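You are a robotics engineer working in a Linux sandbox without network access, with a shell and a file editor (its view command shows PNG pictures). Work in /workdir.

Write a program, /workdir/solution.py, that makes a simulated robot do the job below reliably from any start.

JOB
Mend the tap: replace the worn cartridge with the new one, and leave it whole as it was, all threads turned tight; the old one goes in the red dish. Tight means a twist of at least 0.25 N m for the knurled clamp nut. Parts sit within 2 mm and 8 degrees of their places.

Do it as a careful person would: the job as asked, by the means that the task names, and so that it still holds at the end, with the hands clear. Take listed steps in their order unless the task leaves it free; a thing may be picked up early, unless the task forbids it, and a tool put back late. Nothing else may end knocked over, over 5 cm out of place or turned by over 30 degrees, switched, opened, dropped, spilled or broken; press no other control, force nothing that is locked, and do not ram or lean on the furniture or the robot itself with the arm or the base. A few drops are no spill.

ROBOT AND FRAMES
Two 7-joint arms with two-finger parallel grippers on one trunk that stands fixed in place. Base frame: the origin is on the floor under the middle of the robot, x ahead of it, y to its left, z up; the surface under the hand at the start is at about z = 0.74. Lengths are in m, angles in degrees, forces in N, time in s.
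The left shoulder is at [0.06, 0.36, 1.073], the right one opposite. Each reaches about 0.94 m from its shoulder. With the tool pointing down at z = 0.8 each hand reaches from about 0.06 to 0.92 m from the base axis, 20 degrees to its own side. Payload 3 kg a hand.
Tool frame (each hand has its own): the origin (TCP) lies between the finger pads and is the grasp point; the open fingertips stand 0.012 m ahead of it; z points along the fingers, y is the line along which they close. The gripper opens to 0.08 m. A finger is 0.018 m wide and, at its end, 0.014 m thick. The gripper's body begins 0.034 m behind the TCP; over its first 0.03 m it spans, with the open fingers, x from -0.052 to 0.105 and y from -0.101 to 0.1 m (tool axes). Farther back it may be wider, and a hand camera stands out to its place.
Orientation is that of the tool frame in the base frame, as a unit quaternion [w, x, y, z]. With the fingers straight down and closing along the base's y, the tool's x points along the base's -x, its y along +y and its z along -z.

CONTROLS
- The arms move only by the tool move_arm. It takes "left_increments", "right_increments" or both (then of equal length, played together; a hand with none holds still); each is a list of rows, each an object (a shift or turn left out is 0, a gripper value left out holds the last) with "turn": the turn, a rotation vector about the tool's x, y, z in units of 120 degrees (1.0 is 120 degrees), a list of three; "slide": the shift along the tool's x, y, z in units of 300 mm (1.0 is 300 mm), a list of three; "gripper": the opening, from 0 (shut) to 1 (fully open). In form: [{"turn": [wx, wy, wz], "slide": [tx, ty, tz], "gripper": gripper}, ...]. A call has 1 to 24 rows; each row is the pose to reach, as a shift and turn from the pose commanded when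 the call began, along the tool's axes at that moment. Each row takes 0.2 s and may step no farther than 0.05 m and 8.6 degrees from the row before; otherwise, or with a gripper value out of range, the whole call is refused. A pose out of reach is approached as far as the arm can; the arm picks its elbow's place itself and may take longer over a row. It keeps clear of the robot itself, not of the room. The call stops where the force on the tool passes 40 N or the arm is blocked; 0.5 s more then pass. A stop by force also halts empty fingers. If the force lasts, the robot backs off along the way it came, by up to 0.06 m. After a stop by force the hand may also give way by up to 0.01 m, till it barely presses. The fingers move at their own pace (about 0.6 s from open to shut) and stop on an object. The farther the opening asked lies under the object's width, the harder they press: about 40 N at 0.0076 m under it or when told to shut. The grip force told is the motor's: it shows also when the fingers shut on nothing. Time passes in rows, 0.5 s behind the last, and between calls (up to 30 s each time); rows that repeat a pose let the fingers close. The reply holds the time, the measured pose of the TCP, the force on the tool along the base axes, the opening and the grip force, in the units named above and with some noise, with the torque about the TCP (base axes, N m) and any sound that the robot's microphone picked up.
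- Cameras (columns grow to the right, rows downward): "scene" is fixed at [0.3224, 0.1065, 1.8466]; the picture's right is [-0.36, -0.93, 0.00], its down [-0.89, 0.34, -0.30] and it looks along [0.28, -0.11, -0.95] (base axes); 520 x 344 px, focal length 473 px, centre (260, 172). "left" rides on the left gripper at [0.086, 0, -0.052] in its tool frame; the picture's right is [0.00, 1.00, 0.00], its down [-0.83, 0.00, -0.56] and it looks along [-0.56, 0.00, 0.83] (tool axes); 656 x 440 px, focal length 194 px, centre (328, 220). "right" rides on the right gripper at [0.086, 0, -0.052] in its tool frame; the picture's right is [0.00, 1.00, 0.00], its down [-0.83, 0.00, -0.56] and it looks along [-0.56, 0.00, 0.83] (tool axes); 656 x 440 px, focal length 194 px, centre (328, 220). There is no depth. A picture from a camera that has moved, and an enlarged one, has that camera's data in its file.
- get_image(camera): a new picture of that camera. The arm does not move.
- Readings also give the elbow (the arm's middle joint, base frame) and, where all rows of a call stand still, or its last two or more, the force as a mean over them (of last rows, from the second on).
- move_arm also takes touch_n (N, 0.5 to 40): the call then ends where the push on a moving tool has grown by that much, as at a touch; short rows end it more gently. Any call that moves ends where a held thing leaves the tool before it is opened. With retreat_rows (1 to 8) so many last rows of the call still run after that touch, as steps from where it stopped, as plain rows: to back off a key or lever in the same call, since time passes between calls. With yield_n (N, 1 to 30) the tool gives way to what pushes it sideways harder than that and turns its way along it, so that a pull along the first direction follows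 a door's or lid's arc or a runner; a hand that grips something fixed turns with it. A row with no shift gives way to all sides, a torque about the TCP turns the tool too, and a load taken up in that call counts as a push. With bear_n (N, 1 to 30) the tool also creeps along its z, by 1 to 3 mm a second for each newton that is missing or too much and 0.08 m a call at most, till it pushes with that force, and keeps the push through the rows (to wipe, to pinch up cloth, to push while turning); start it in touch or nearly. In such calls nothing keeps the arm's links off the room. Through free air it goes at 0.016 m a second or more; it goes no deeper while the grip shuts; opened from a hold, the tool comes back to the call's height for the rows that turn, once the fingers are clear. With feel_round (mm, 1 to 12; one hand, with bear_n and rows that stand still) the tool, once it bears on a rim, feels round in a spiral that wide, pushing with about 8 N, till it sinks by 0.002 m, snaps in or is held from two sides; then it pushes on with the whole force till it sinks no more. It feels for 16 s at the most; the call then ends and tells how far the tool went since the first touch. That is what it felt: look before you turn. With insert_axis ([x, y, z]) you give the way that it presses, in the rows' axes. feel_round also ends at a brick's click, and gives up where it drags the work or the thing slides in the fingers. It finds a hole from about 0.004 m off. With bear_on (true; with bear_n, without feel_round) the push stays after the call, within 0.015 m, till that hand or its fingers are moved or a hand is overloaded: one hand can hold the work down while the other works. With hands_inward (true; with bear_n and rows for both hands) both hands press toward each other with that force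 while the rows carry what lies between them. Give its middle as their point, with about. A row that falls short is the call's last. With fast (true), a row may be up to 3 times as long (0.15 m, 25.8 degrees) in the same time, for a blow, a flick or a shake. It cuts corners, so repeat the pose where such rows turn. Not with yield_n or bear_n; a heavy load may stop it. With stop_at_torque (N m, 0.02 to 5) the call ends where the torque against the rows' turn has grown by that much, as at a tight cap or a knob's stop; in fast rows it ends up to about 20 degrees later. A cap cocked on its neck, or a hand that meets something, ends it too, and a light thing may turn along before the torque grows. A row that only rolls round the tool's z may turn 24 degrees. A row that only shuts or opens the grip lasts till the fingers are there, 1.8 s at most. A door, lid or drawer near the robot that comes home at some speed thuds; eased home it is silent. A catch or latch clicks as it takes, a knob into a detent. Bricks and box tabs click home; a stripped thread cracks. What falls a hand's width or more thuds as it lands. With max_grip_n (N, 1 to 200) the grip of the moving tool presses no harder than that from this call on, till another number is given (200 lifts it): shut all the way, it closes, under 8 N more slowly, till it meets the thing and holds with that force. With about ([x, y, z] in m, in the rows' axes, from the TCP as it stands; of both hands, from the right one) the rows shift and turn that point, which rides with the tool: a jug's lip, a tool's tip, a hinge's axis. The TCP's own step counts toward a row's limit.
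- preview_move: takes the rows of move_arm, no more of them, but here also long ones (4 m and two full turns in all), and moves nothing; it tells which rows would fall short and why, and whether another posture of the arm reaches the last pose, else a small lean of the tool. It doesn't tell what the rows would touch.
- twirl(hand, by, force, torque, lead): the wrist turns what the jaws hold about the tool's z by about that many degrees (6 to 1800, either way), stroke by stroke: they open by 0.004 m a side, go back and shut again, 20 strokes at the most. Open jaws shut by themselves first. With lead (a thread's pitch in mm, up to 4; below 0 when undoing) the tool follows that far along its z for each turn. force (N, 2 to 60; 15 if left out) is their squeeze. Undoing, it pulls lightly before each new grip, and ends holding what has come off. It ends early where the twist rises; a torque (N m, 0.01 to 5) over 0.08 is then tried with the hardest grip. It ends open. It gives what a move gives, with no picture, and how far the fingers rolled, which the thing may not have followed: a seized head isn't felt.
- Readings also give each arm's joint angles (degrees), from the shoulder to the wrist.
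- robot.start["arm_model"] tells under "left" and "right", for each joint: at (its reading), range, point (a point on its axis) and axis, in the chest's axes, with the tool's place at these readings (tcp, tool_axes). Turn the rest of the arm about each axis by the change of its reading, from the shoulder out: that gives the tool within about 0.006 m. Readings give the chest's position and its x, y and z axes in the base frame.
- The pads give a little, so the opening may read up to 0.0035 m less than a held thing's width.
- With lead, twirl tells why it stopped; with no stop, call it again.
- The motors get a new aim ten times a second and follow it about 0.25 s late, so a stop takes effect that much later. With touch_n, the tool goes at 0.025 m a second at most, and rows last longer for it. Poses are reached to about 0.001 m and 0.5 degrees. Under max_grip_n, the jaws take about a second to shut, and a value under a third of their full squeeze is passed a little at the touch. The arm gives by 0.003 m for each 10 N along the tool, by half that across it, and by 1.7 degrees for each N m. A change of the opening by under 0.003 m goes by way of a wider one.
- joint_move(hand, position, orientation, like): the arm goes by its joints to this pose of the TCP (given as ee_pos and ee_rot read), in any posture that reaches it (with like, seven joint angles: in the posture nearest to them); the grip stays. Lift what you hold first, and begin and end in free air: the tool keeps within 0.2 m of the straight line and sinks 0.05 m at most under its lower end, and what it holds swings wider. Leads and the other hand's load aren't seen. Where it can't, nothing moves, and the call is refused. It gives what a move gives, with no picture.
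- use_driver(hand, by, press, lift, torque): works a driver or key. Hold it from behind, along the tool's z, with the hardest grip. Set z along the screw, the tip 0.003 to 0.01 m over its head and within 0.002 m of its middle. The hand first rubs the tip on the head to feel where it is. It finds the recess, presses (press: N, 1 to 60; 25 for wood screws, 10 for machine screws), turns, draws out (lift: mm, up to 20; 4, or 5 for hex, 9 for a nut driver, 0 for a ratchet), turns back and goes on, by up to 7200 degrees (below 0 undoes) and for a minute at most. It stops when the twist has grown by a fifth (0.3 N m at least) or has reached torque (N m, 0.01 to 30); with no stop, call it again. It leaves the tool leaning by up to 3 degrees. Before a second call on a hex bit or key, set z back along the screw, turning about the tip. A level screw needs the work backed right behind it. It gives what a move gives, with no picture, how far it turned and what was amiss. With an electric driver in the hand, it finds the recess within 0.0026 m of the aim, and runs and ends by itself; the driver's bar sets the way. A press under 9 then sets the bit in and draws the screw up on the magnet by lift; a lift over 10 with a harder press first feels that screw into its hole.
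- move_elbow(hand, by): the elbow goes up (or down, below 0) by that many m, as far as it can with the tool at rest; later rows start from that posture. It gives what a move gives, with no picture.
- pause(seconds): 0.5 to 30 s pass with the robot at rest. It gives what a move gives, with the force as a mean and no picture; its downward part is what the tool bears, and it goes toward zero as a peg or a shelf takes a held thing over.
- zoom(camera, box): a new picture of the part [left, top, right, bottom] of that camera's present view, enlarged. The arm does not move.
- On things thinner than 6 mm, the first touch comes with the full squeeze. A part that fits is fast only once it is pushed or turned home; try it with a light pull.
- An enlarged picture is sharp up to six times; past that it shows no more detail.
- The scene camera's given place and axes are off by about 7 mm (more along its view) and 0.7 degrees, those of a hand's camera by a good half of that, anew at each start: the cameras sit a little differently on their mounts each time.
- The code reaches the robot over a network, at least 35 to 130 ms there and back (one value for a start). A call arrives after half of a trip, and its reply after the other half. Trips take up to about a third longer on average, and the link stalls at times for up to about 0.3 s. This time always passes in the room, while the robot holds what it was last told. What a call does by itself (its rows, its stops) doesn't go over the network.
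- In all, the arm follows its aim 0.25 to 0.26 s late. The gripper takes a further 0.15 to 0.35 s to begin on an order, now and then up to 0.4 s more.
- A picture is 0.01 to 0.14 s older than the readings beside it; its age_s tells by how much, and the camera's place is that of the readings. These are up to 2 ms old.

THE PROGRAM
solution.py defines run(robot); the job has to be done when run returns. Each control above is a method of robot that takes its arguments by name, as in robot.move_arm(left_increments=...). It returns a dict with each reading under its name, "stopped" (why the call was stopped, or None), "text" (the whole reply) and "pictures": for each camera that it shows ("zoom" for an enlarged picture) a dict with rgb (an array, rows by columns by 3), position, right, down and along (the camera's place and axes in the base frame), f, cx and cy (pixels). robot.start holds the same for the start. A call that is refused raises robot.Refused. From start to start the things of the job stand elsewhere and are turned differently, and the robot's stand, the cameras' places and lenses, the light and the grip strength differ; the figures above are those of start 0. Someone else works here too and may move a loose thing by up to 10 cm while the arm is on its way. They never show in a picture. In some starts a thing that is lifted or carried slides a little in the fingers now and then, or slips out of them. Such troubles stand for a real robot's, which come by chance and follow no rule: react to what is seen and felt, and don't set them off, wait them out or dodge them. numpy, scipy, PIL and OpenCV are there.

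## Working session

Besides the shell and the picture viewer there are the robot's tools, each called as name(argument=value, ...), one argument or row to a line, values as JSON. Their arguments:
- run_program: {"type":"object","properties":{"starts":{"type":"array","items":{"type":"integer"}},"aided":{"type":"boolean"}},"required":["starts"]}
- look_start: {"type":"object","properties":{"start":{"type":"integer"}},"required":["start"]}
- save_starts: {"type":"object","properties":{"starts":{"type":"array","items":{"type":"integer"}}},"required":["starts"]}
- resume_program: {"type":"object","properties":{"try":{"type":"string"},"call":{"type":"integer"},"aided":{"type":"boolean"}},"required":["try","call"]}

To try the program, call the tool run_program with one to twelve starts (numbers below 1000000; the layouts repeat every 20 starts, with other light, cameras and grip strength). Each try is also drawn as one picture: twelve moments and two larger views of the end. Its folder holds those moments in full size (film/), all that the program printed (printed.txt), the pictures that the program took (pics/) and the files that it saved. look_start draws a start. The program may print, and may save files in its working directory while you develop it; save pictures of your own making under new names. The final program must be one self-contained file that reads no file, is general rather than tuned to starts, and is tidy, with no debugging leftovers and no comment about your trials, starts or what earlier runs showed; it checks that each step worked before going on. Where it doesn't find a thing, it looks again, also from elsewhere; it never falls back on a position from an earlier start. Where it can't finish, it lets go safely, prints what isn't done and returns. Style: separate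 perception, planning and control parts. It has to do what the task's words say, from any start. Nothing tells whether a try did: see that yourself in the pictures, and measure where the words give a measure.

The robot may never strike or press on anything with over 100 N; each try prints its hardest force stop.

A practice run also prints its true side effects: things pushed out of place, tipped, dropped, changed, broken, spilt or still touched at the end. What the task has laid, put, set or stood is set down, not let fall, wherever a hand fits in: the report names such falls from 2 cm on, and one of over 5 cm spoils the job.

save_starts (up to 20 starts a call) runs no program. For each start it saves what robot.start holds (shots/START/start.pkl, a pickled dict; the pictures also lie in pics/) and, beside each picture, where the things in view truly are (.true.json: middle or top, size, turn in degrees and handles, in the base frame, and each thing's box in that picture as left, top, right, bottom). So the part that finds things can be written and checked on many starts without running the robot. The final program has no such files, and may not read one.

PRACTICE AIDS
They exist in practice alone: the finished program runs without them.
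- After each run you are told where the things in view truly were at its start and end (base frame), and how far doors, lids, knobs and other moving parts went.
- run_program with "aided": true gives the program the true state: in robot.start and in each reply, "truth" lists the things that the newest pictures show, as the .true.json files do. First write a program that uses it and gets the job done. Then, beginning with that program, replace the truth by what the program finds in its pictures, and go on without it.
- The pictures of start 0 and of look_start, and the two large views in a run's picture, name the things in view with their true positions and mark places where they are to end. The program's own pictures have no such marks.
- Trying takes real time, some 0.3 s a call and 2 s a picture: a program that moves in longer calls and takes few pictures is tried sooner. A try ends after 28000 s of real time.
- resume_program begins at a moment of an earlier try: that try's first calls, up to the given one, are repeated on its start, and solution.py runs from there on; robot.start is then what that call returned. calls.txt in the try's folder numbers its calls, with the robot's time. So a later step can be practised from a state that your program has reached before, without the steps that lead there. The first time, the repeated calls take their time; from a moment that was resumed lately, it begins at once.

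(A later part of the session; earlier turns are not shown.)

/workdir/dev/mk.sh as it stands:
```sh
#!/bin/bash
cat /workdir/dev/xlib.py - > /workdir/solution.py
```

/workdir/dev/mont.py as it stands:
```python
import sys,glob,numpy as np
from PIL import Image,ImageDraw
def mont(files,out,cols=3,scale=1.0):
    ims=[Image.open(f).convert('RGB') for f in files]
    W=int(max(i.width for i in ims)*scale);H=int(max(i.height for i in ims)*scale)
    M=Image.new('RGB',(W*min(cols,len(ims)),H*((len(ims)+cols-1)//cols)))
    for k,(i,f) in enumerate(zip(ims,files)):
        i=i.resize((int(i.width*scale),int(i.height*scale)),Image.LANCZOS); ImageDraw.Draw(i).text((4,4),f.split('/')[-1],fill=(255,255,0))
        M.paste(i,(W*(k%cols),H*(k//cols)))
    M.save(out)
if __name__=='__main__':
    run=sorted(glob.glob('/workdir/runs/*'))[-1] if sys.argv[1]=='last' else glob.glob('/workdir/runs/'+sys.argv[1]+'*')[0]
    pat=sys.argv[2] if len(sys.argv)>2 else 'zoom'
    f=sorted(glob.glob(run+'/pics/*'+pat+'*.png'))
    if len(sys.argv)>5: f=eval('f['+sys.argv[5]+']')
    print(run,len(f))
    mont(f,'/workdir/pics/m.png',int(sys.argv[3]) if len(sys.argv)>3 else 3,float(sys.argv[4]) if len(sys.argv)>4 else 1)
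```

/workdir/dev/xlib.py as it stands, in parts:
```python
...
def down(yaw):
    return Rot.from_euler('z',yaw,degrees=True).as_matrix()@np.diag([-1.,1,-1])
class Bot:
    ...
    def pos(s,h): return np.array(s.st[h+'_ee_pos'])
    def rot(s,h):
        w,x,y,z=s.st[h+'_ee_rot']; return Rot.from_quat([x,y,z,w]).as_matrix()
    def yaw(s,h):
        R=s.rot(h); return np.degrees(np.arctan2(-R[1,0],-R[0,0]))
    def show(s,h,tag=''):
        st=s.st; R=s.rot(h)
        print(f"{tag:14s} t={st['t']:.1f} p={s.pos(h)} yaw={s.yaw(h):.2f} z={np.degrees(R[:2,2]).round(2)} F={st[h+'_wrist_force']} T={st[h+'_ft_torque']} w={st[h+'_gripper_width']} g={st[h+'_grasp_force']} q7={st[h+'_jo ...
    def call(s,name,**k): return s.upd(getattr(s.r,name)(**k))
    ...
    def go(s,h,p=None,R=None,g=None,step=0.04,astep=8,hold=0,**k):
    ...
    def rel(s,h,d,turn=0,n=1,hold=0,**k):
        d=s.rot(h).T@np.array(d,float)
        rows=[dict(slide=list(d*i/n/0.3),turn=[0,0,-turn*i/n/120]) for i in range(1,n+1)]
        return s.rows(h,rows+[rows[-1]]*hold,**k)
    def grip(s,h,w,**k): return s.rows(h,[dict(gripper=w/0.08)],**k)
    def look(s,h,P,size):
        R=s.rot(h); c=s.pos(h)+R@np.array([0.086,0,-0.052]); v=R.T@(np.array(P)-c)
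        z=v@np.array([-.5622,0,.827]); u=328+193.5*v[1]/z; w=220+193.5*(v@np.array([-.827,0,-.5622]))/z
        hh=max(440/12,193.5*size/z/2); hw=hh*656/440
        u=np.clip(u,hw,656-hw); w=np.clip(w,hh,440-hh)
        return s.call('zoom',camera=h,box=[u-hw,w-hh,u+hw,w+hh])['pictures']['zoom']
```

View /workdir/pics/m.png

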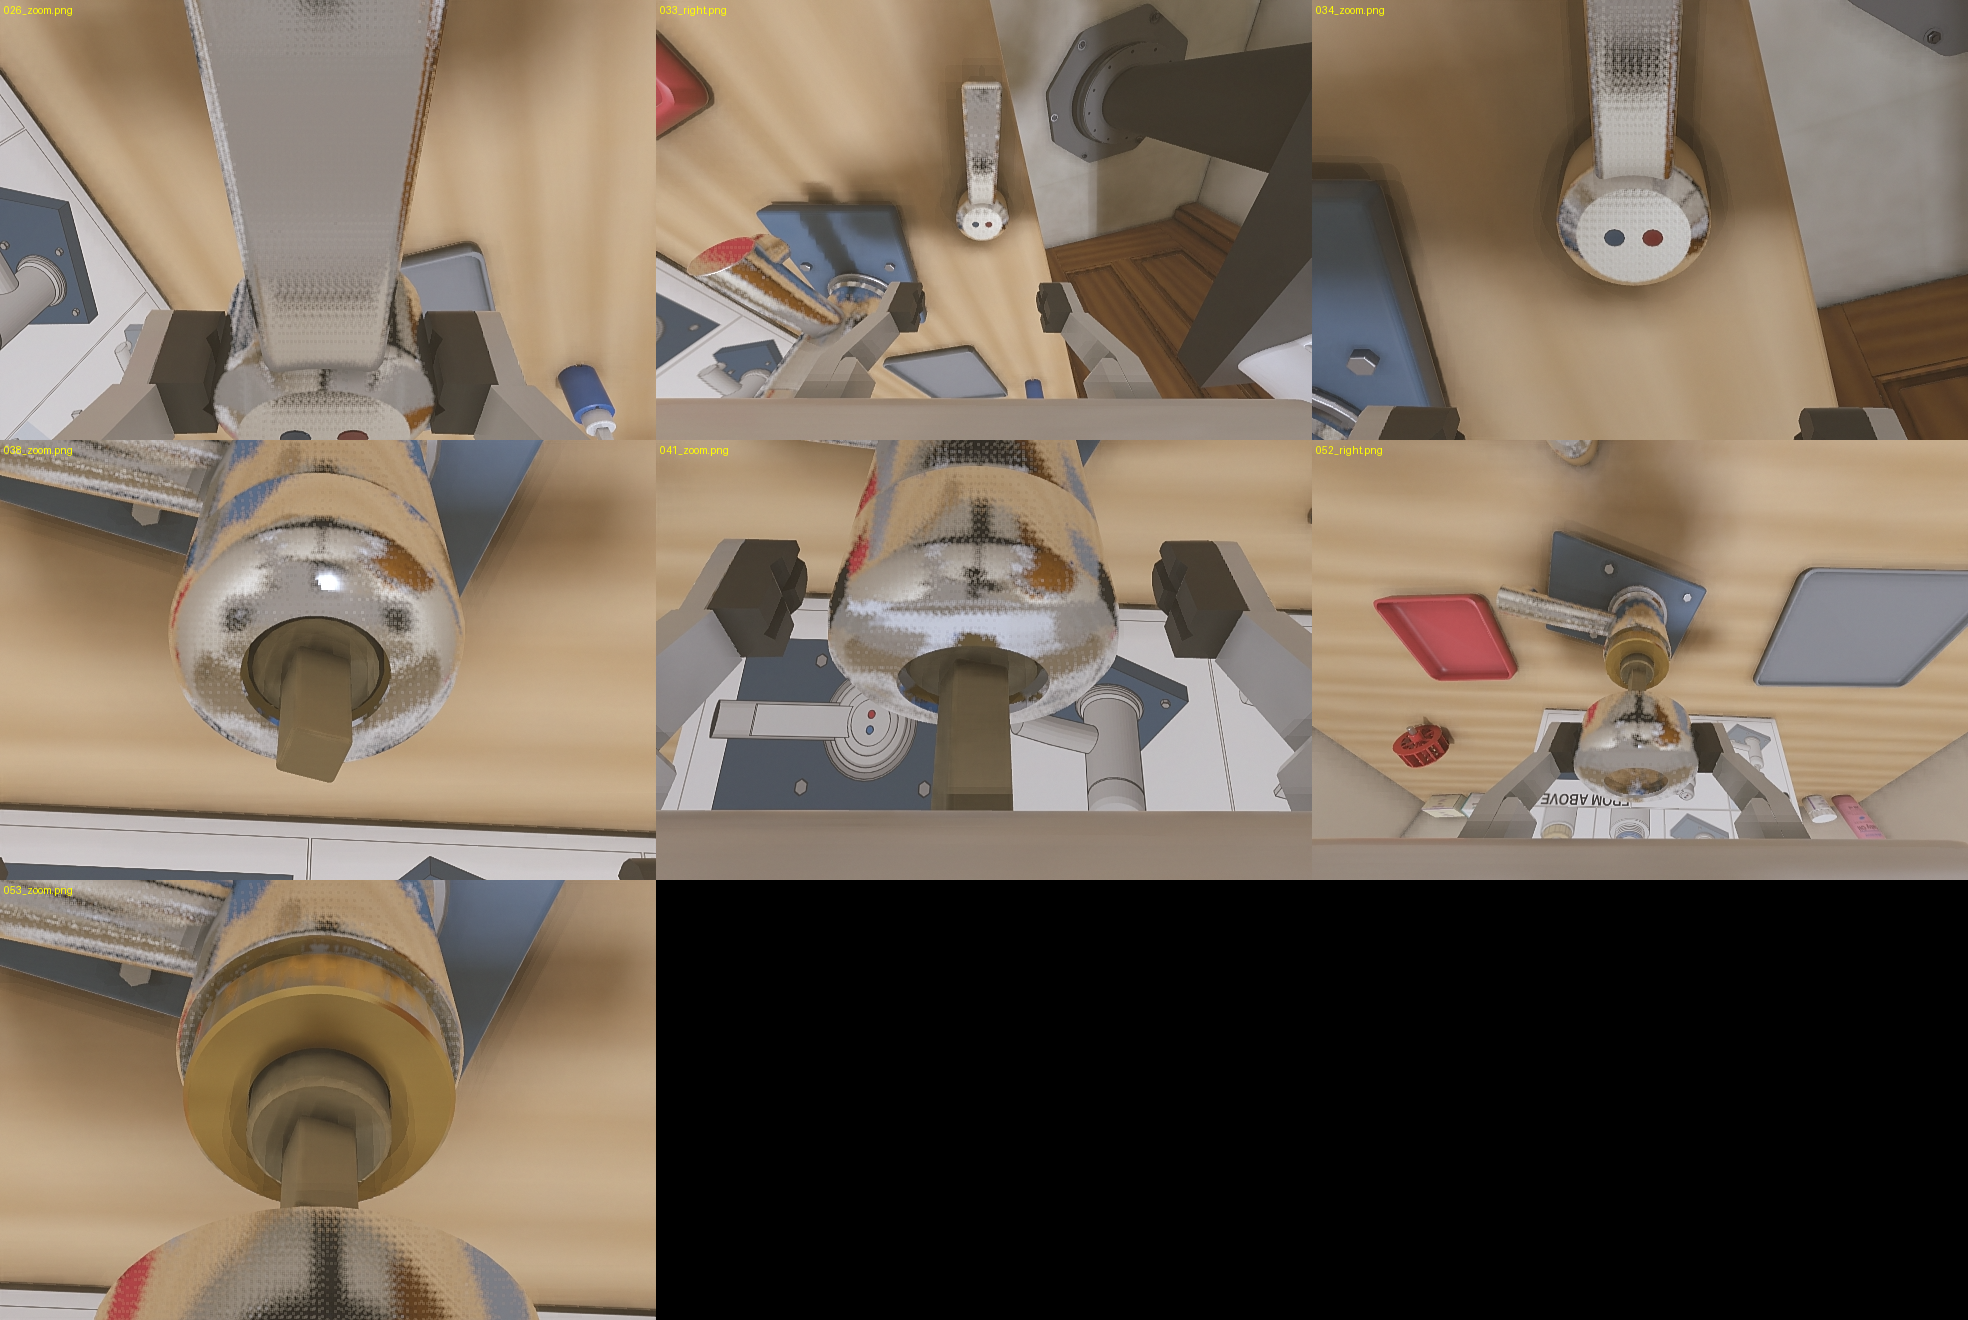

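```bash
cd /workdir; cat runs/004*/calls.txt | tail -2; dev/mk.sh <<'E'
def run(robot):
    b=Bot(robot); h='right'
    c=np.array([0.6236,-0.047]); ty=-109
    b.go(h,[0.52,0.05,0.93],down(0)); b.show(h)
    b.go(h,[0.52,0.05,0.765],down(0)); b.show(h)
    b.rel(h,[0,0,-0.03],n=10,touch_n=3); b.show(h,'touch')
    b.grip(h,0.075); b.show(h)
    b.rel(h,[0,0,0.08],n=3); b.show(h)
    b.look(h,[0.52,0.05,0.76],0.12)
    b.go(h,[0.52,0.05,0.94],down(0),g=0.07); b.show(h)
    b.go(h,[*c,0.93],down(0)); b.show(h)
    b.go(h,[*c,0.862],down(0),step=0.01,touch_n=5); b.show(h)
    b.go(h,[*c,0.862],down(0)); b.show(h)
    b.look(h,[*c,0.86],0.08)
    r=b.grip(h,0); b.show(h,'shut')
    for i in range(4):
        r=b.rel(h,[0,0,0],turn=5,n=1,hold=2); b.show(h,'turn')
    r=b.call('twirl',hand=h,by=-1500,force=20,lead=-1.5); print(r['text']); b.show(h)
    b.look(h,[*c,0.86],0.08)
    for t in b.truth.values(): print(t)
E
```

```text
42 58.2 s get_image
43 58.4 s zoom
```

resume_program(
  try="004_start0",
  call=43,
  aided=true,
)

```text
start 0: the program ran to its end; ended at 149 s after 18 calls; force stops 0; side effects: none; picture: runs/005_start0/film.png
truly, at the start (base frame, m): mixer tap middle [0.615, -0.073, 0.798], turned -109.0 degrees; new cartridge middle [0.51, 0.344, 0.777], turned -99.0 degrees; chrome dome cover middle [0.624, -0.047, 0.859], turned -109.0 degrees; tap lever middle [0.613, -0.08, 0.892], turned -109.0 degrees; mixer scrap top [0.663, -0.288, 0.744], turned -88.0 degrees; red dish middle [0.663, -0.288, 0.751], turned -88.0 degrees; grey parts tray middle [0.655, 0.255, 0.746], turned -90.0 degrees
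truly, at the end (base frame, m): mixer tap middle [0.615, -0.073, 0.798], turned -109.0 degrees; new cartridge middle [0.51, 0.344, 0.777], turned -99.0 degrees; chrome dome cover middle [0.52, 0.049, 0.752], turned -109.0 degrees; knurled clamp nut middle [0.624, -0.047, 0.86], turned 145.0 degrees; tap lever middle [0.459, -0.133, 0.758], turned -109.0 degrees; worn cartridge middle [0.624, -0.047, 0.857], turned -109.0 degrees; mixer scrap top [0.663, -0.288, 0.744], turned -88.0 degrees; red dish middle [0.663, -0.288, 0.751], turned -88.0 degrees; tap leaflet middle [0.91, -0.007, 0.873], turned -93.0 degrees; grey parts tray middle [0.655, 0.255, 0.746], turned -90.0 degrees
 p=[ 0.624  -0.0471  0.8622] yaw=20.28 z=[0.07 0.25] F=[-0.5, -0.8, 2.8] T=[0.04, -0.03, -0.03] w=0.0475 g=38.9 q7=16.4 stop=None
t: 148.8
left_ee_pos: [0.5079, 0.4513, 1.1498]
left_ee_rot: [0.0, 0.0, 1.0, 0.0]
left_wrist_force: [-0.2, 0.5, -0.9]
left_mean force: [-0.04, 0.04, -0.11]
left_ft_torque: [-0.01, 0.01, 0.0]
left_gripper_width: 0.0797
left_grasp_force: 0.0
left_joint angles: [-0.5, -18.7, -9.8, 126.6, -3.3, 71.8, -8.8]
left_elbow: [0.0351, 0.3742, 1.3994]
right_ee_pos: [0.6239, -0.0475, 0.8679]
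right_ee_rot: [-0.005, 0.817, 0.576, -0.002]
right_wrist_force: [0.1, 0.6, -0.1]
right_mean force: [0.07, 0.02, -0.28]
right_ft_torque: [-0.01, -0.02, 0.0]
right_gripper_width: 0.072
right_grasp_force: 0.0
right_joint angles: [-14.6, 44.9, 49.6, 103.0, -41.7, 52.8, -196.6]
right_elbow: [0.3276, -0.3666, 1.2599]
chest position: [-0.0, -0.0002, 1.073]
chest axes: [[1.0, 0.0, 0.0], [0.0, 1.0, 0.0], [0.0, 0.0, 1.0]]
fingers rolled: -950.0
strokes: 6
               t=148.8 p=[ 0.6239 -0.0475  0.8679] yaw=-109.63 z=[-0.52  0.34] F=[0.1, 0.6, -0.1] T=[-0.01, -0.02, 0.0] w=0.072 g=0.0 q7=-196.6 stop=None
{'name': 'mixer tap', 'centre': [0.615, -0.073, 0.798], 'size': [0.185, 0.11, 0.117], 'yaw': -109.0, 'tilt': 0, 'foot_top_z': [0.74, 0.857]}
{'name': 'new cartridge', 'centre': [0.51, 0.344, 0.777], 'size': [0.035, 0.035, 0.073], 'yaw': -99.0, 'tilt': 0, 'foot_top_z': [0.74, 0.813]}
{'name': 'chrome dome cover', 'centre': [0.52, 0.049, 0.752], 'size': [0.056, 0.056, 0.025], 'yaw': -109.0, 'tilt': 0, 'foot_top_z': [0.74, 0.765]}
{'name': 'knurled clamp nut', 'centre': [0.624, -0.047, 0.86], 'size': [0.049, 0.049, 0.014], 'yaw': 145.0, 'tilt': 0, 'foot_top_z': [0.853, 0.867]}
{'name': 'tap lever', 'centre': [0.459, -0.133, 0.758], 'size': [0.111, 0.042, 0.036], 'yaw': -109.0, 'tilt': 0, 'foot_top_z': [0.74, 0.776]}
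{'name': 'worn cartridge', 'centre': [0.624, -0.047, 0.857], 'size': [0.035, 0.035, 0.073], 'yaw': -109.0, 'tilt': 0, 'foot_top_z': [0.82, 0.893]}
{'name': 'mixer scrap', 'top': [0.663, -0.288, 0.744], 'size': [0.112, 0.112], 'yaw': -88.0}
{'name': 'tap leaflet', 'centre': [0.91, -0.007, 0.873], 'size': [0.42, 0.193, 0.265], 'yaw': -93.0, 'tilt': 0, 'foot_top_z': [0.74, 1.005]}
{'name': 'red dish', 'centre': [0.663, -0.288, 0.751], 'size': [0.12, 0.12, 0.022], 'yaw': -88.0, 'tilt': 0, 'foot_top_z': [0.74, 0.762]}
{'name': 'grey parts tray', 'centre': [0.655, 0.255, 0.746], 'size': [0.24, 0.17, 0.013], 'yaw': -90.0, 'tilt': 0, 'foot_top_z': [0.74, 0.753]}
```

```bash
cd /workdir; cut -c1-420 $(ls -d runs/* | tail -1)/printed.txt | head -42; python3 dev/mont.py last '' 2
```

```text
               t=59.4 p=[0.521  0.0501 0.9314] yaw=0.11 z=[-0.    0.34] F=[1.1, -0.7, 0.7] T=[0.03, 0.03, 0.0] w=0.0552 g=39.1 q7=47.5 stop=None
               t=61.0 p=[0.5182 0.0495 0.7649] yaw=0.23 z=[-0.23 -0.  ] F=[-1.0, -0.5, 0.3] T=[0.03, 0.01, 0.0] w=0.0552 g=38.8 q7=52.0 stop=None
touch          t=62.9 p=[0.5192 0.0494 0.7523] yaw=0.11 z=[-0.34 -0.  ] F=[-0.1, 0.2, 0.0] T=[-0.02, -0.01, 0.01] w=0.0552 g=38.8 q7=52.1 stop=stopped in row 6 (right hand): the force on the tool changed by as much as was asked; the commanded pose now lies on the row's line, as far along as the tool got
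               t=64.1 p=[0.5191 0.0495 0.7523] yaw=0.11 z=[-0.34 -0.  ] F=[-0.1, -0.2, -0.1] T=[0.01, -0.01, 0.0] w=0.0756 g=0.1 q7=52.1 stop=None
               t=65.5 p=[0.5187 0.0493 0.8326] yaw=0.23 z=[-0.34 -0.  ] F=[0.7, -0.2, 0.7] T=[0.0, -0.01, 0.03] w=0.0756 g=0.1 q7=50.0 stop=None
               t=67.3 p=[0.5185 0.0511 0.9404] yaw=-0.34 z=[ 0.23 -0.23] F=[-0.9, 0.3, -0.6] T=[0.0, 0.01, 0.04] w=0.0704 g=0.1 q7=48.0 stop=None
               t=68.8 p=[ 0.6255 -0.0469  0.9299] yaw=-0.11 z=[-0.23 -0.11] F=[-1.0, 0.3, -0.3] T=[-0.05, -0.01, -0.01] w=0.0704 g=0.1 q7=33.9 stop=None
               t=72.1 p=[ 0.622  -0.0462  0.8618] yaw=-0.11 z=[-0.11 -0.11] F=[-0.3, 0.1, -0.1] T=[0.03, 0.04, 0.03] w=0.0704 g=0.0 q7=35.3 stop=None
               t=73.0 p=[ 0.6244 -0.0472  0.8621] yaw=0.34 z=[0.11 0.34] F=[0.0, -0.1, -0.4] T=[-0.05, 0.01, -0.01] w=0.0704 g=0.0 q7=34.3 stop=None
shut           t=74.8 p=[ 0.6243 -0.0471  0.862 ] yaw=0.34 z=[0.11 0.34] F=[0.3, 0.3, 0.4] T=[0.03, -0.01, -0.13] w=0.0472 g=39.8 q7=34.5 stop=None
turn           t=76.0 p=[ 0.6243 -0.0471  0.8621] yaw=5.04 z=[0.32 0.47] F=[-0.3, 0.4, 0.3] T=[-0.1, -0.02, -0.02] w=0.0472 g=39.2 q7=30.2 stop=None
turn           t=77.3 p=[ 0.6242 -0.0471  0.8621] yaw=10.21 z=[0.3  0.49] F=[1.3, 1.5, 0.4] T=[0.05, 0.01, -0.04] w=0.0472 g=39.7 q7=25.5 stop=None
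turn           t=78.5 p=[ 0.6241 -0.0471  0.8622] yaw=15.06 z=[0.2  0.26] F=[-0.4, -0.1, 1.9] T=[-0.03, 0.01, 0.01] w=0.0476 g=39.3 q7=21.2 stop=None
turn           t=79.8 p=[ 0.624  -0.0471  0.8622] yaw=20.28 z=[0.07 0.25] F=[-0.5, -0.8, 2.8] T=[0.04, -0.03, -0.03] w=0.0475 g=38.9 q7=16.4 stop=None
t: 148.8
left_ee_pos: [0.5079, 0.4513, 1.1498]
left_ee_rot: [0.0, 0.0, 1.0, 0.0]
left_wrist_force: [-0.2, 0.5, -0.9]
left_mean force: [-0.04, 0.04, -0.11]
left_ft_torque: [-0.01, 0.01, 0.0]
left_gripper_width: 0.0797
left_grasp_force: 0.0
left_joint angles: [-0.5, -18.7, -9.8, 126.6, -3.3, 71.8, -8.8]
left_elbow: [0.0351, 0.3742, 1.3994]
right_ee_pos: [0.6239, -0.0475, 0.8679]
right_ee_rot: [-0.005, 0.817, 0.576, -0.002]
right_wrist_force: [0.1, 0.6, -0.1]
right_mean force: [0.07, 0.02, -0.28]
right_ft_torque: [-0.01, -0.02, 0.0]
right_gripper_width: 0.072
right_grasp_force: 0.0
right_joint angles: [-14.6, 44.9, 49.6, 103.0, -41.7, 52.8, -196.6]
right_elbow: [0.3276, -0.3666, 1.2599]
chest position: [-0.0, -0.0002, 1.073]
chest axes: [[1.0, 0.0, 0.0], [0.0, 1.0, 0.0], [0.0, 0.0, 1.0]]
fingers rolled: -950.0
strokes: 6
               t=148.8 p=[ 0.6239 -0.0475  0.8679] yaw=-109.63 z=[-0.52  0.34] F=[0.1, 0.6, -0.1] T=[-0.01, -0.02, 0.0] w=0.072 g=0.0 q7=-196.6 stop=None
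{'name': 'mixer tap', 'centre': [0.615, -0.073, 0.798], 'size': [0.185, 0.11, 0.117], 'yaw': -109.0, 'tilt': 0, 'foot_top_z': [0.74, 0.857]}
{'name': 'new cartridge', 'centre': [0.51, 0.344, 0.777], 'size': [0.035, 0.035, 0.073], 'yaw': -99.0, 'tilt': 0, 'foot_top_z': [0.74, 0.813]}
{'name': 'chrome dome cover', 'centre': [0.52, 0.049, 0.752], 'size': [0.056, 0.056, 0.025], 'yaw': -109.0, 'tilt': 0, 'foot_top_z': [0.74, 0.765]}
{'name': 'knurled clamp nut', 'centre': [0.624, -0.047, 0.86], 'size': [0.049, 0.049, 0.014], 'yaw': 145.0, 'tilt': 0, 'foot_top_z': [0.853, 0.867]}
/workdir/runs/005_start0 4
```

View /workdir/pics/m.png

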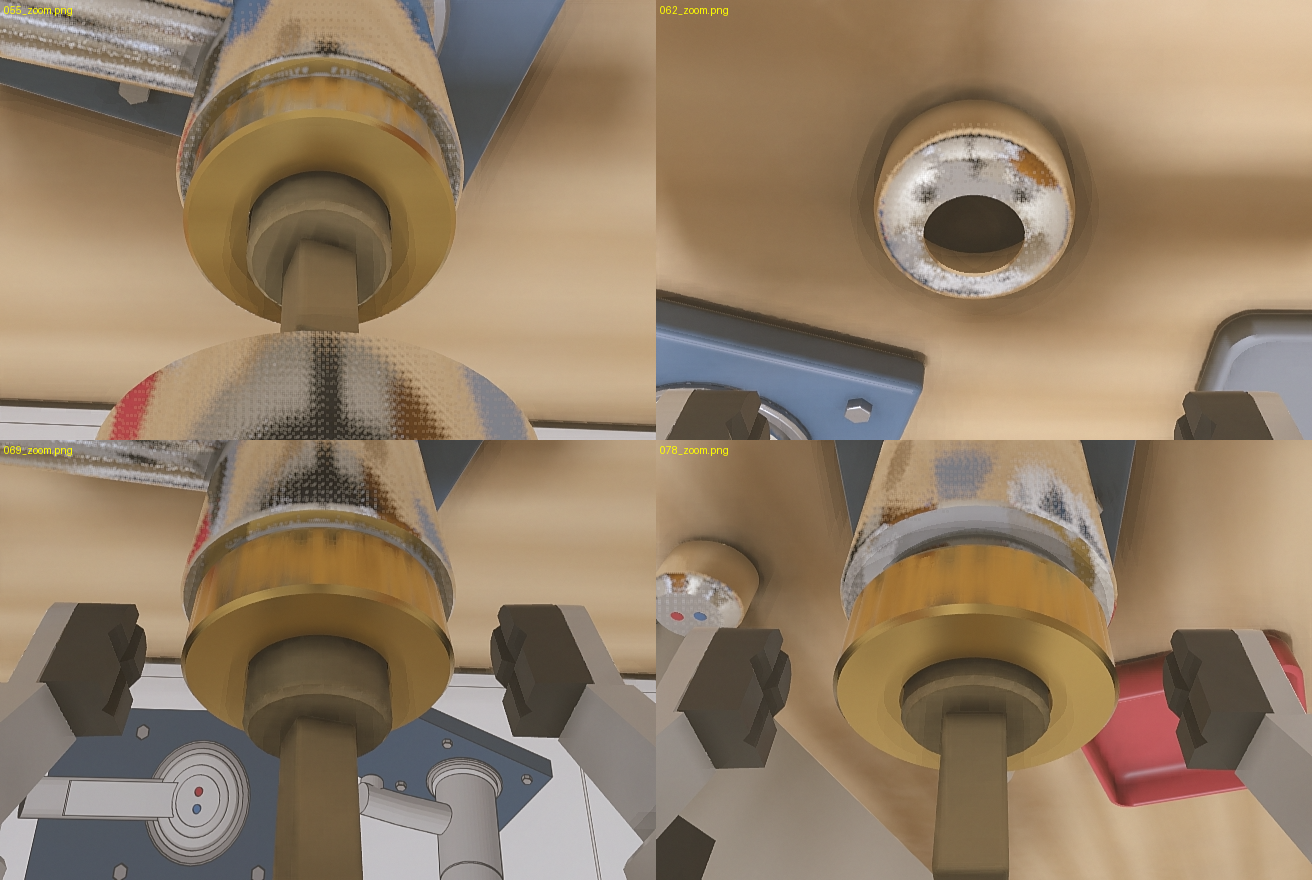

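```bash
cd /workdir; cat runs/005*/calls.txt | tail -2; dev/mk.sh <<'E'
def run(robot):
    b=Bot(robot); h='right'
    c=np.array([0.6240,-0.047]); ty=-109
    r=b.call('twirl',hand=h,by=-900,force=20,lead=-2); print(r['text'][-300:],r['stopped'],[k for k in r if 'left' not in k and 'right' not in k]); b.show(h)
    b.look(h,[*c,0.86],0.08)
    print(b.truth['knurled clamp nut'])
    if b.st['right_grasp_force']<3: return
    b.rel(h,[0,0,0.05],n=5,touch_n=10); b.show(h,'up')
    b.look(h,[*c,0.86],0.08)
    b.go(h,[*c,0.94],down(b.yaw(h)/2)); b.go(h,[0.73,-0.15,0.94],down(0)); b.go(h,[0.73,-0.15,0.77],down(0)); b.show(h)
    b.rel(h,[0,0,-0.03],n=10,touch_n=3); b.show(h,'touch')
    b.grip(h,0.075); b.show(h)
    b.rel(h,[0,0,0.08],n=3); b.show(h)
    b.look(h,[0.73,-0.15,0.75],0.12)
    b.go(h,[0.73,-0.15,0.94],down(0))
    b.go(h,[*c,0.93],down(71)); b.show(h)
    b.look(h,[*c,0.86],0.08)
    b.go(h,[*c,0.93],down(-19)); b.show(h)
    b.look(h,[*c,0.86],0.08)
    for t in b.truth.values(): print(t)
E
```

```text
60 148.8 s twirl
61 148.9 s zoom
```

resume_program(
  try="005_start0",
  call=61,
  aided=true,
)

```text
start 0: the program ran to its end; ended at 182 s after 16 calls; force stops 0; side effects: none; picture: runs/006_start0/film.png
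truly, at the start (base frame, m): mixer tap middle [0.615, -0.073, 0.798], turned -109.0 degrees; new cartridge middle [0.51, 0.344, 0.777], turned -99.0 degrees; chrome dome cover middle [0.624, -0.047, 0.859], turned -109.0 degrees; tap lever middle [0.613, -0.08, 0.892], turned -109.0 degrees; mixer scrap top [0.663, -0.288, 0.744], turned -88.0 degrees; red dish middle [0.663, -0.288, 0.751], turned -88.0 degrees; grey parts tray middle [0.655, 0.255, 0.746], turned -90.0 degrees
truly, at the end (base frame, m): mixer tap middle [0.615, -0.073, 0.798], turned -109.0 degrees; new cartridge middle [0.51, 0.344, 0.777], turned -99.0 degrees; chrome dome cover middle [0.52, 0.05, 0.752], turned -109.0 degrees; knurled clamp nut middle [0.624, -0.047, 0.861], turned -9.0 degrees; tap lever middle [0.459, -0.133, 0.758], turned -109.0 degrees; worn cartridge middle [0.624, -0.047, 0.857], turned -109.0 degrees; mixer scrap top [0.663, -0.288, 0.744], turned -88.0 degrees; tap leaflet middle [0.91, -0.007, 0.873], turned -93.0 degrees; red dish middle [0.663, -0.288, 0.751], turned -88.0 degrees; grey parts tray middle [0.655, 0.255, 0.746], turned -90.0 degrees
 'foot_top_z': [0.858, 0.874]}
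up             t=170.4 p=[ 0.624  -0.0469  0.9233] yaw=-109.95 z=[-0.58  0.43] F=[-0.5, 0.1, 0.4] T=[0.03, 0.0, 0.0] w=0.0469 g=39.3 q7=-198.8 stop=None
               t=173.8 p=[ 0.6249 -0.0478  0.9312] yaw=-83.35 z=[-0.25  0.07] F=[-0.6, 0.1, -0.3] T=[0.02, 0.01, 0.01] w=0.0469 g=39.1 q7=-208.8 stop=None
touch          t=176.5 p=[ 0.6251 -0.0472  0.9015] yaw=-83.35 z=[-0.26  0.23] F=[-0.9, -0.3, -0.9] T=[0.04, 0.01, -0.04] w=0.0469 g=39.4 q7=-208.8 stop=None
               t=177.7 p=[ 0.6251 -0.0472  0.9016] yaw=-83.35 z=[-0.26  0.23] F=[0.1, 0.2, -0.6] T=[-0.02, -0.02, 0.01] w=0.0747 g=0.0 q7=-208.8 stop=None
               t=178.9 p=[ 0.6249 -0.0475  0.9815] yaw=-83.35 z=[-0.26  0.23] F=[0.5, 0.4, -0.8] T=[0.0, -0.01, -0.01] w=0.0747 g=0.0 q7=-208.9 stop=None
               t=180.7 p=[ 0.6249 -0.0476  0.9817] yaw=-83.35 z=[-0.17  0.15] F=[-0.3, -0.2, -0.8] T=[-0.02, -0.03, -0.02] w=0.0747 g=0.1 q7=-208.9 stop=None
               t=181.7 p=[ 0.6249 -0.0476  0.9817] yaw=-83.35 z=[-0.17  0.15] F=[0.3, -0.1, 0.3] T=[0.02, 0.0, 0.01] w=0.0747 g=0.1 q7=-208.9 stop=None
{'name': 'mixer tap', 'centre': [0.615, -0.073, 0.798], 'size': [0.185, 0.11, 0.117], 'yaw': -109.0, 'tilt': 0, 'foot_top_z': [0.74, 0.857]}
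{'name': 'new cartridge', 'centre': [0.51, 0.344, 0.777], 'size': [0.035, 0.035, 0.073], 'yaw': -99.0, 'tilt': 0, 'foot_top_z': [0.74, 0.813]}
{'name': 'chrome dome cover', 'centre': [0.52, 0.05, 0.752], 'size': [0.056, 0.056, 0.025], 'yaw': -109.0, 'tilt': 0, 'foot_top_z': [0.74, 0.765]}
{'name': 'knurled clamp nut', 'centre': [0.624, -0.047, 0.861], 'size': [0.049, 0.049, 0.014], 'yaw': -9.0, 'tilt': 0, 'foot_top_z': [0.854, 0.868]}
{'name': 'tap lever', 'centre': [0.459, -0.133, 0.758], 'size': [0.111, 0.042, 0.036], 'yaw': -109.0, 'tilt': 0, 'foot_top_z': [0.74, 0.776]}
{'name': 'worn cartridge', 'centre': [0.624, -0.047, 0.857], 'size': [0.035, 0.035, 0.073], 'yaw': -109.0, 'tilt': 0, 'foot_top_z': [0.82, 0.893]}
{'name': 'mixer scrap', 'top': [0.663, -0.288, 0.744], 'size': [0.112, 0.112], 'yaw': -88.0}
{'name': 'red dish', 'centre': [0.663, -0.288, 0.751], 'size': [0.12, 0.12, 0.022], 'yaw': -88.0, 'tilt': 0, 'foot_top_z': [0.74, 0.762]}
{'name': 'tap leaflet', 'centre': [0.91, -0.007, 0.873], 'size': [0.42, 0.193, 0.265], 'yaw': -93.0, 'tilt': 0, 'foot_top_z': [0.74, 1.005]}
{'name': 'grey parts tray', 'centre': [0.655, 0.255, 0.746], 'size': [0.24, 0.17, 0.013], 'yaw': -90.0, 'tilt': 0, 'foot_top_z': [0.74, 0.753]}
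```

```bash
cd /workdir; cut -c1-420 $(ls -d runs/* | tail -1)/printed.txt | head -18; python3 dev/mont.py last '' 3 1 1:
```

```text
.2
right_joint angles: [-14.4, 44.2, 49.5, 103.0, -40.7, 53.0, -196.8]
right_elbow: [0.3256, -0.3618, 1.2624]
chest position: [-0.0, -0.0002, 1.073]
chest axes: [[1.0, 0.0, 0.0], [0.0, 1.0, 0.0], [0.0, 0.0, 1.0]]
fingers rolled: -180.0
strokes: 2
stopped: it has come off its thread and is still held it has come off its thread and is still held ['stopped', 'text', 't', 'chest position', 'chest axes', 'fingers rolled', 'strokes', 'truth', 'pictures']
               t=167.7 p=[ 0.6245 -0.0469  0.8731] yaw=-109.95 z=[-0.58  0.43] F=[-0.1, 0.5, 0.5] T=[0.03, -0.01, 0.04] w=0.0471 g=19.2 q7=-196.8 stop=it has come off its thread and is still held
{'name': 'knurled clamp nut', 'centre': [0.624, -0.048, 0.866], 'size': [0.049, 0.049, 0.014], 'yaw': -35.0, 'tilt': 1, 'foot_top_z': [0.858, 0.874]}
up             t=170.4 p=[ 0.624  -0.0469  0.9233] yaw=-109.95 z=[-0.58  0.43] F=[-0.5, 0.1, 0.4] T=[0.03, 0.0, 0.0] w=0.0469 g=39.3 q7=-198.8 stop=None
               t=173.8 p=[ 0.6249 -0.0478  0.9312] yaw=-83.35 z=[-0.25  0.07] F=[-0.6, 0.1, -0.3] T=[0.02, 0.01, 0.01] w=0.0469 g=39.1 q7=-208.8 stop=None
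touch          t=176.5 p=[ 0.6251 -0.0472  0.9015] yaw=-83.35 z=[-0.26  0.23] F=[-0.9, -0.3, -0.9] T=[0.04, 0.01, -0.04] w=0.0469 g=39.4 q7=-208.8 stop=None
               t=177.7 p=[ 0.6251 -0.0472  0.9016] yaw=-83.35 z=[-0.26  0.23] F=[0.1, 0.2, -0.6] T=[-0.02, -0.02, 0.01] w=0.0747 g=0.0 q7=-208.8 stop=None
               t=178.9 p=[ 0.6249 -0.0475  0.9815] yaw=-83.35 z=[-0.26  0.23] F=[0.5, 0.4, -0.8] T=[0.0, -0.01, -0.01] w=0.0747 g=0.0 q7=-208.9 stop=None
               t=180.7 p=[ 0.6249 -0.0476  0.9817] yaw=-83.35 z=[-0.17  0.15] F=[-0.3, -0.2, -0.8] T=[-0.02, -0.03, -0.02] w=0.0747 g=0.1 q7=-208.9 stop=None
               t=181.7 p=[ 0.6249 -0.0476  0.9817] yaw=-83.35 z=[-0.17  0.15] F=[0.3, -0.1, 0.3] T=[0.02, 0.0, 0.01] w=0.0747 g=0.1 q7=-208.9 stop=None
{'name': 'mixer tap', 'centre': [0.615, -0.073, 0.798], 'size': [0.185, 0.11, 0.117], 'yaw': -109.0, 'tilt': 0, 'foot_top_z': [0.74, 0.857]}
/workdir/runs/006_start0 5
```

View /workdir/pics/m.png

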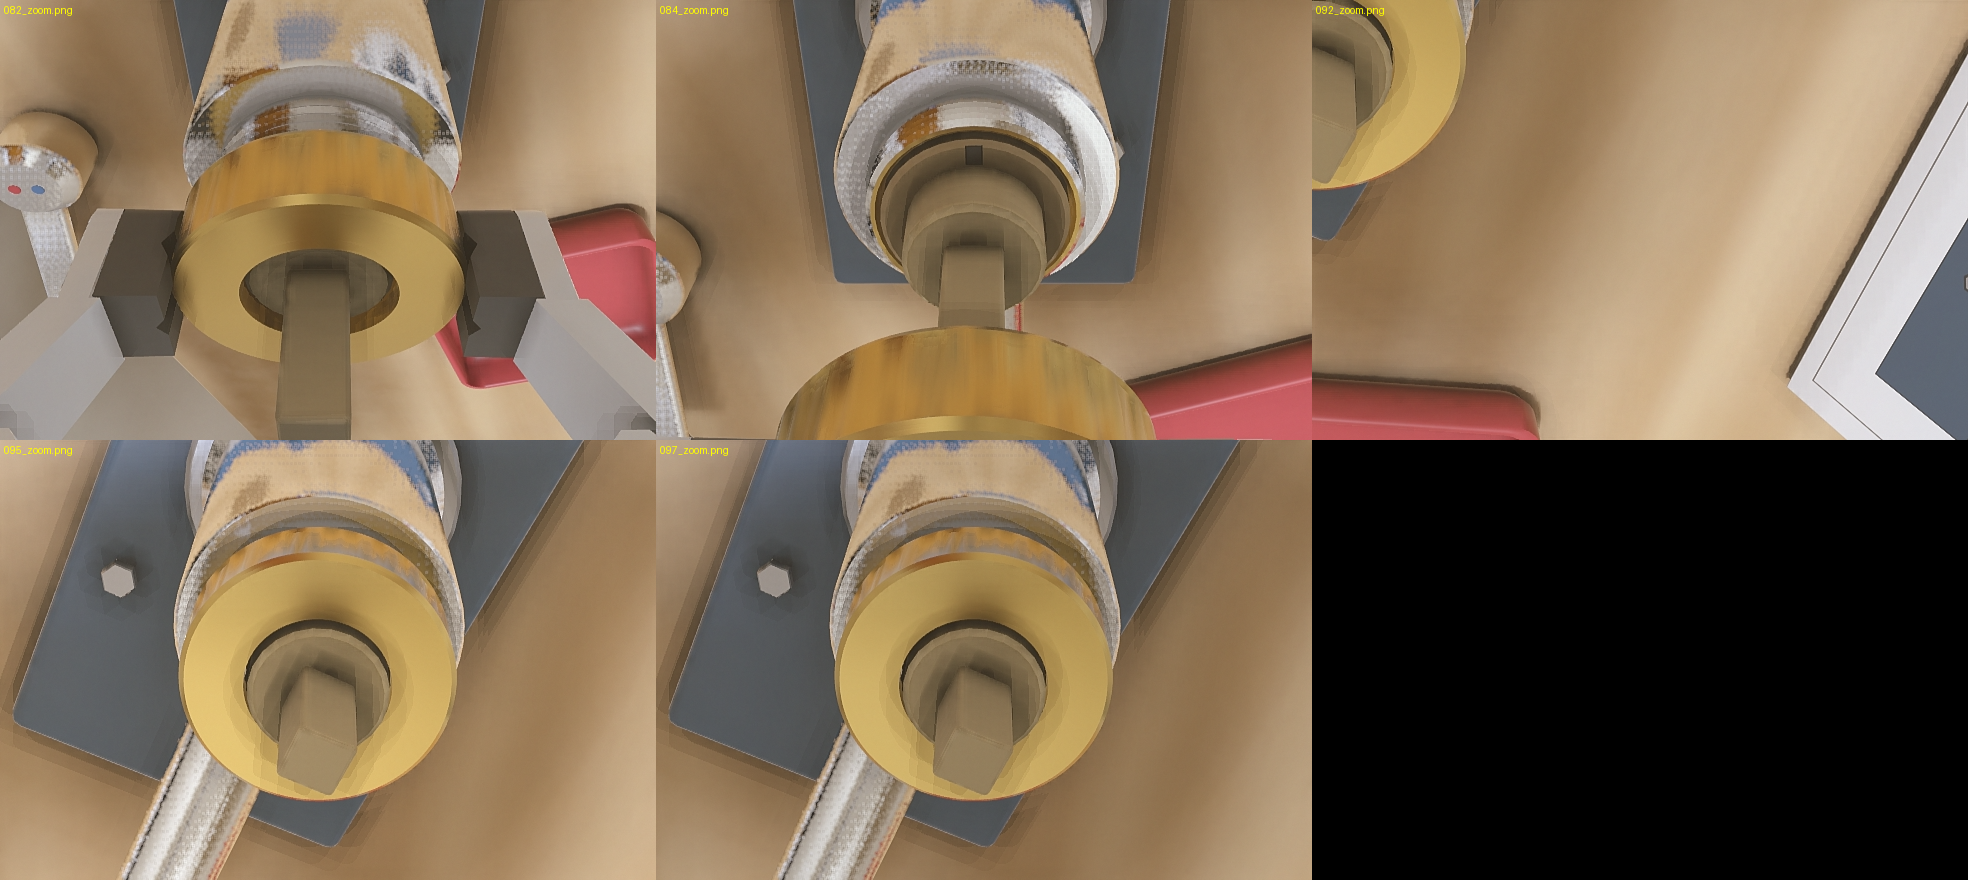

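```bash
cd /workdir; cat runs/006*/calls.txt | sed -n '60,67p'; python3 - <<'E'
s=open('/workdir/dev/xlib.py').read()
s=s.replace('''        R=s.rot(h); return np.degrees(np.arctan2(-R[1,0],-R[0,0]))
''','''        R=s.rot(h); y=np.degrees(np.arctan2(-R[1,0],-R[0,0]))
        sg=1 if h=='left' else -1; p=s.pos(h)
        est=np.degrees(np.arctan2(p[1]-sg*0.36,p[0]-0.06))+sg*s.st[h+'_joint angles'][6]
        return y+360*round((est-y)/360)
    def to(s,h,p,yaw,**k):
        while abs(yaw-s.yaw(h))>150:
            s.go(h,None,down(s.yaw(h)+np.sign(yaw-s.yaw(h))*120))
        return s.go(h,p,down(yaw),**k)
''')
open('/workdir/dev/xlib.py','w').write(s)
E
dev/mk.sh <<'E'
def run(robot):
    b=Bot(robot); h='right'
    c=np.array([0.6240,-0.047]); ty=-109
    b.to(h,[*c,0.94],0); b.show(h); b.to(h,[0.73,-0.15,0.94],0); b.to(h,[0.73,-0.15,0.77],0); b.show(h)
    b.rel(h,[0,0,-0.03],n=10,touch_n=3); b.show(h,'touch')
    b.grip(h,0.075); b.show(h)
    b.rel(h,[0,0,0.08],n=3); b.show(h)
    b.look(h,[0.73,-0.15,0.75],0.12)
    b.to(h,[0.73,-0.15,0.94],0)
    b.to(h,[*c,0.93],-19); b.show(h)
    b.look(h,[*c,0.86],0.08)
    b.to(h,[*c,0.93],71); b.show(h)
    b.look(h,[*c,0.86],0.08)
    b.to(h,[*c,0.868],71,g=0.05); b.to(h,[*c,0.868],71); b.show(h)
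    b.look(h,[*c,0.86],0.08)
    r=b.grip(h,0); b.show(h,'shut')
    for i in range(8):
        r=b.rel(h,[0,0,0.002],n=2,hold=2); b.show(h,'pull')
    b.rel(h,[0,0,0.07],n=7,touch_n=15); b.show(h,'up')
    b.look(h,b.pos(h)-[0,0,0.03],0.1)
    b.look(h,[*c,0.85],0.08)
    for t in b.truth.values(): print(t)
E
```

```text
60 148.6 s twirl
61 148.7 s zoom
62 167.7 s twirl
63 167.8 s zoom
64 170.4 s move_arm
65 170.5 s zoom
66 172.2 s move_arm
67 173.0 s move_arm
```

resume_program(
  try="006_start0",
  call=65,
  aided=true,
)

```text
start 0: the program ran to its end; ended at 213 s after 28 calls; force stops 0; side effects: mixer worn is still touched; picture: runs/007_start0/film.png
truly, at the start (base frame, m): mixer tap middle [0.615, -0.073, 0.798], turned -109.0 degrees; new cartridge middle [0.51, 0.344, 0.777], turned -99.0 degrees; chrome dome cover middle [0.624, -0.047, 0.859], turned -109.0 degrees; tap lever middle [0.613, -0.08, 0.892], turned -109.0 degrees; mixer scrap top [0.663, -0.288, 0.744], turned -88.0 degrees; red dish middle [0.663, -0.288, 0.751], turned -88.0 degrees; grey parts tray middle [0.655, 0.255, 0.746], turned -90.0 degrees
truly, at the end (base frame, m): mixer tap middle [0.615, -0.073, 0.798], turned -109.0 degrees; new cartridge middle [0.51, 0.344, 0.777], turned -99.0 degrees; chrome dome cover middle [0.52, 0.05, 0.752], turned -109.0 degrees; knurled clamp nut middle [0.73, -0.149, 0.747], turned 75.0 degrees; tap lever middle [0.459, -0.133, 0.758], turned -109.0 degrees; worn cartridge middle [0.623, -0.047, 0.938], turned -110.0 degrees; tap leaflet middle [0.91, -0.007, 0.873], turned -93.0 degrees; red dish middle [0.663, -0.288, 0.751], turned -88.0 degrees; grey parts tray middle [0.655, 0.255, 0.746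], turned -90.0 degrees
.0] T=[0.02, -0.01, -0.01] w=0.0236 g=39.6 q7=-32.3 stop=None
pull           t=203.2 p=[ 0.6231 -0.0471  0.8758] yaw=70.72 z=[0.25 0.04] F=[-0.4, -0.3, 0.5] T=[-0.02, 0.03, -0.01] w=0.0236 g=40.1 q7=-32.4 stop=None
pull           t=204.6 p=[ 0.6231 -0.0473  0.8776] yaw=70.72 z=[0.25 0.04] F=[-0.2, -0.4, -0.9] T=[0.01, 0.03, 0.01] w=0.0236 g=40.0 q7=-32.4 stop=None
pull           t=206.0 p=[ 0.6231 -0.0469  0.8792] yaw=70.72 z=[0.25 0.04] F=[0.6, -0.6, -0.1] T=[-0.05, -0.01, 0.02] w=0.0236 g=40.5 q7=-32.5 stop=None
pull           t=207.5 p=[ 0.6232 -0.0472  0.8813] yaw=70.72 z=[0.25 0.04] F=[0.3, 0.2, -0.6] T=[0.02, 0.0, 0.01] w=0.0236 g=40.9 q7=-32.5 stop=None
pull           t=208.9 p=[ 0.6231 -0.0471  0.8834] yaw=70.72 z=[0.25 0.04] F=[0.1, 1.0, 0.6] T=[-0.03, 0.02, -0.01] w=0.0236 g=39.6 q7=-32.6 stop=None
up             t=212.3 p=[ 0.6226 -0.0476  0.9534] yaw=70.72 z=[0.25 0.04] F=[0.5, 0.2, 0.1] T=[-0.02, -0.01, 0.05] w=0.0236 g=40.5 q7=-34.5 stop=None
{'name': 'mixer tap', 'centre': [0.615, -0.073, 0.798], 'size': [0.185, 0.11, 0.117], 'yaw': -109.0, 'tilt': 0, 'foot_top_z': [0.74, 0.857]}
{'name': 'new cartridge', 'centre': [0.51, 0.344, 0.777], 'size': [0.035, 0.035, 0.073], 'yaw': -99.0, 'tilt': 0, 'foot_top_z': [0.74, 0.813]}
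{'name': 'chrome dome cover', 'centre': [0.52, 0.05, 0.752], 'size': [0.056, 0.056, 0.025], 'yaw': -109.0, 'tilt': 0, 'foot_top_z': [0.74, 0.765]}
{'name': 'knurled clamp nut', 'centre': [0.73, -0.149, 0.747], 'size': [0.049, 0.049, 0.014], 'yaw': 75.0, 'tilt': 0, 'foot_top_z': [0.74, 0.754]}
{'name': 'tap lever', 'centre': [0.459, -0.133, 0.758], 'size': [0.111, 0.042, 0.036], 'yaw': -109.0, 'tilt': 0, 'foot_top_z': [0.74, 0.776]}
{'name': 'worn cartridge', 'centre': [0.623, -0.047, 0.938], 'size': [0.035, 0.035, 0.073], 'yaw': -110.0, 'tilt': 0, 'foot_top_z': [0.902, 0.975]}
{'name': 'mixer scrap', 'top': [0.663, -0.288, 0.744], 'size': [0.112, 0.112], 'yaw': -88.0}
{'name': 'tap leaflet', 'centre': [0.91, -0.007, 0.873], 'size': [0.42, 0.193, 0.265], 'yaw': -93.0, 'tilt': 0, 'foot_top_z': [0.74, 1.005]}
{'name': 'red dish', 'centre': [0.663, -0.288, 0.751], 'size': [0.12, 0.12, 0.022], 'yaw': -88.0, 'tilt': 0, 'foot_top_z': [0.74, 0.762]}
{'name': 'grey parts tray', 'centre': [0.655, 0.255, 0.746], 'size': [0.24, 0.17, 0.013], 'yaw': -90.0, 'tilt': 0, 'foot_top_z': [0.74, 0.753]}
{'name': 'paddle wheel', 'centre': [0.875, -0.445, 0.769], 'size': [0.058, 0.108, 0.058], 'yaw': -100.0, 'tilt': 0, 'foot_top_z': [0.74, 0.798]}
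```

```bash
cd /workdir; cut -c1-420 $(ls -d runs/* | tail -1)/printed.txt | head -18; python3 dev/mont.py last '' 3 1 1:
```

```text
               t=178.4 p=[ 0.6241 -0.0476  0.9405] yaw=-0.12 z=[0.34 0.23] F=[0.2, -0.2, 0.2] T=[-0.03, -0.02, 0.0] w=0.0467 g=39.7 q7=32.8 stop=None
               t=182.9 p=[ 0.7292 -0.1486  0.7698] yaw=-0.11 z=[-0.34  0.34] F=[-1.0, 0.4, -0.4] T=[0.0, -0.01, 0.0] w=0.0467 g=39.6 q7=21.3 stop=None
touch          t=185.1 p=[ 0.7297 -0.1488  0.7543] yaw=-0.11 z=[-0.23  0.34] F=[0.4, 0.5, -0.4] T=[0.03, -0.02, -0.02] w=0.0467 g=39.3 q7=21.2 stop=stopped in row 7 (right hand): the force on the tool changed by as much as was asked; the commanded pose now lies on the row's line, as far along as the tool got
               t=186.3 p=[ 0.7298 -0.1488  0.7543] yaw=-0.11 z=[-0.23  0.34] F=[1.2, 0.1, -0.9] T=[0.01, -0.04, 0.01] w=0.0747 g=0.0 q7=21.2 stop=None
               t=187.5 p=[ 0.7282 -0.1489  0.8346] yaw=-0.11 z=[-0.34  0.34] F=[-0.6, 0.1, -0.2] T=[-0.02, 0.01, -0.03] w=0.0747 g=0.1 q7=20.9 stop=None
               t=190.3 p=[ 0.6246 -0.0483  0.9293] yaw=-19.23 z=[ 0.3  -0.28] F=[0.0, -0.5, -0.5] T=[0.02, -0.01, 0.02] w=0.0747 g=0.1 q7=50.9 stop=None
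               t=193.5 p=[ 0.6243 -0.0463  0.9301] yaw=71.61 z=[-0.25 -0.04] F=[0.5, 0.4, 0.1] T=[0.01, 0.03, 0.0] w=0.0747 g=0.0 q7=-34.8 stop=None
               t=195.9 p=[ 0.624  -0.0472  0.868 ] yaw=70.88 z=[-0.07  0.09] F=[0.1, -0.5, -0.7] T=[0.01, 0.03, -0.01] w=0.0498 g=0.0 q7=-32.5 stop=None
shut           t=197.6 p=[ 0.6241 -0.0472  0.868 ] yaw=70.88 z=[0. 0.] F=[-0.7, -0.7, 0.1] T=[-0.04, -0.04, -0.04] w=0.0411 g=40.1 q7=-32.5 stop=None
pull           t=199.0 p=[ 0.624  -0.0477  0.8689] yaw=70.78 z=[0. 0.] F=[3.1, -0.5, -1.8] T=[-0.01, -0.03, 0.02] w=0.0411 g=40.1 q7=-32.5 stop=None
pull           t=200.3 p=[ 0.6235 -0.0471  0.8716] yaw=70.72 z=[0.25 0.04] F=[0.0, -0.7, 0.0] T=[0.02, 0.06, 0.0] w=0.0242 g=32.9 q7=-32.2 stop=stopped in row 4 (right hand): the held thing left the tool; the commanded pose is now the measured one
pull           t=201.7 p=[ 0.6229 -0.0473  0.8734] yaw=70.72 z=[0.25 0.04] F=[-0.1, -0.6, -1.0] T=[0.02, -0.01, -0.01] w=0.0236 g=39.6 q7=-32.3 stop=None
pull           t=203.2 p=[ 0.6231 -0.0471  0.8758] yaw=70.72 z=[0.25 0.04] F=[-0.4, -0.3, 0.5] T=[-0.02, 0.03, -0.01] w=0.0236 g=40.1 q7=-32.4 stop=None
pull           t=204.6 p=[ 0.6231 -0.0473  0.8776] yaw=70.72 z=[0.25 0.04] F=[-0.2, -0.4, -0.9] T=[0.01, 0.03, 0.01] w=0.0236 g=40.0 q7=-32.4 stop=None
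pull           t=206.0 p=[ 0.6231 -0.0469  0.8792] yaw=70.72 z=[0.25 0.04] F=[0.6, -0.6, -0.1] T=[-0.05, -0.01, 0.02] w=0.0236 g=40.5 q7=-32.5 stop=None
pull           t=207.5 p=[ 0.6232 -0.0472  0.8813] yaw=70.72 z=[0.25 0.04] F=[0.3, 0.2, -0.6] T=[0.02, 0.0, 0.01] w=0.0236 g=40.9 q7=-32.5 stop=None
pull           t=208.9 p=[ 0.6231 -0.0471  0.8834] yaw=70.72 z=[0.25 0.04] F=[0.1, 1.0, 0.6] T=[-0.03, 0.02, -0.01] w=0.0236 g=39.6 q7=-32.6 stop=None
up             t=212.3 p=[ 0.6226 -0.0476  0.9534] yaw=70.72 z=[0.25 0.04] F=[0.5, 0.2, 0.1] T=[-0.02, -0.01, 0.05] w=0.0236 g=40.5 q7=-34.5 stop=None
/workdir/runs/007_start0 6
```

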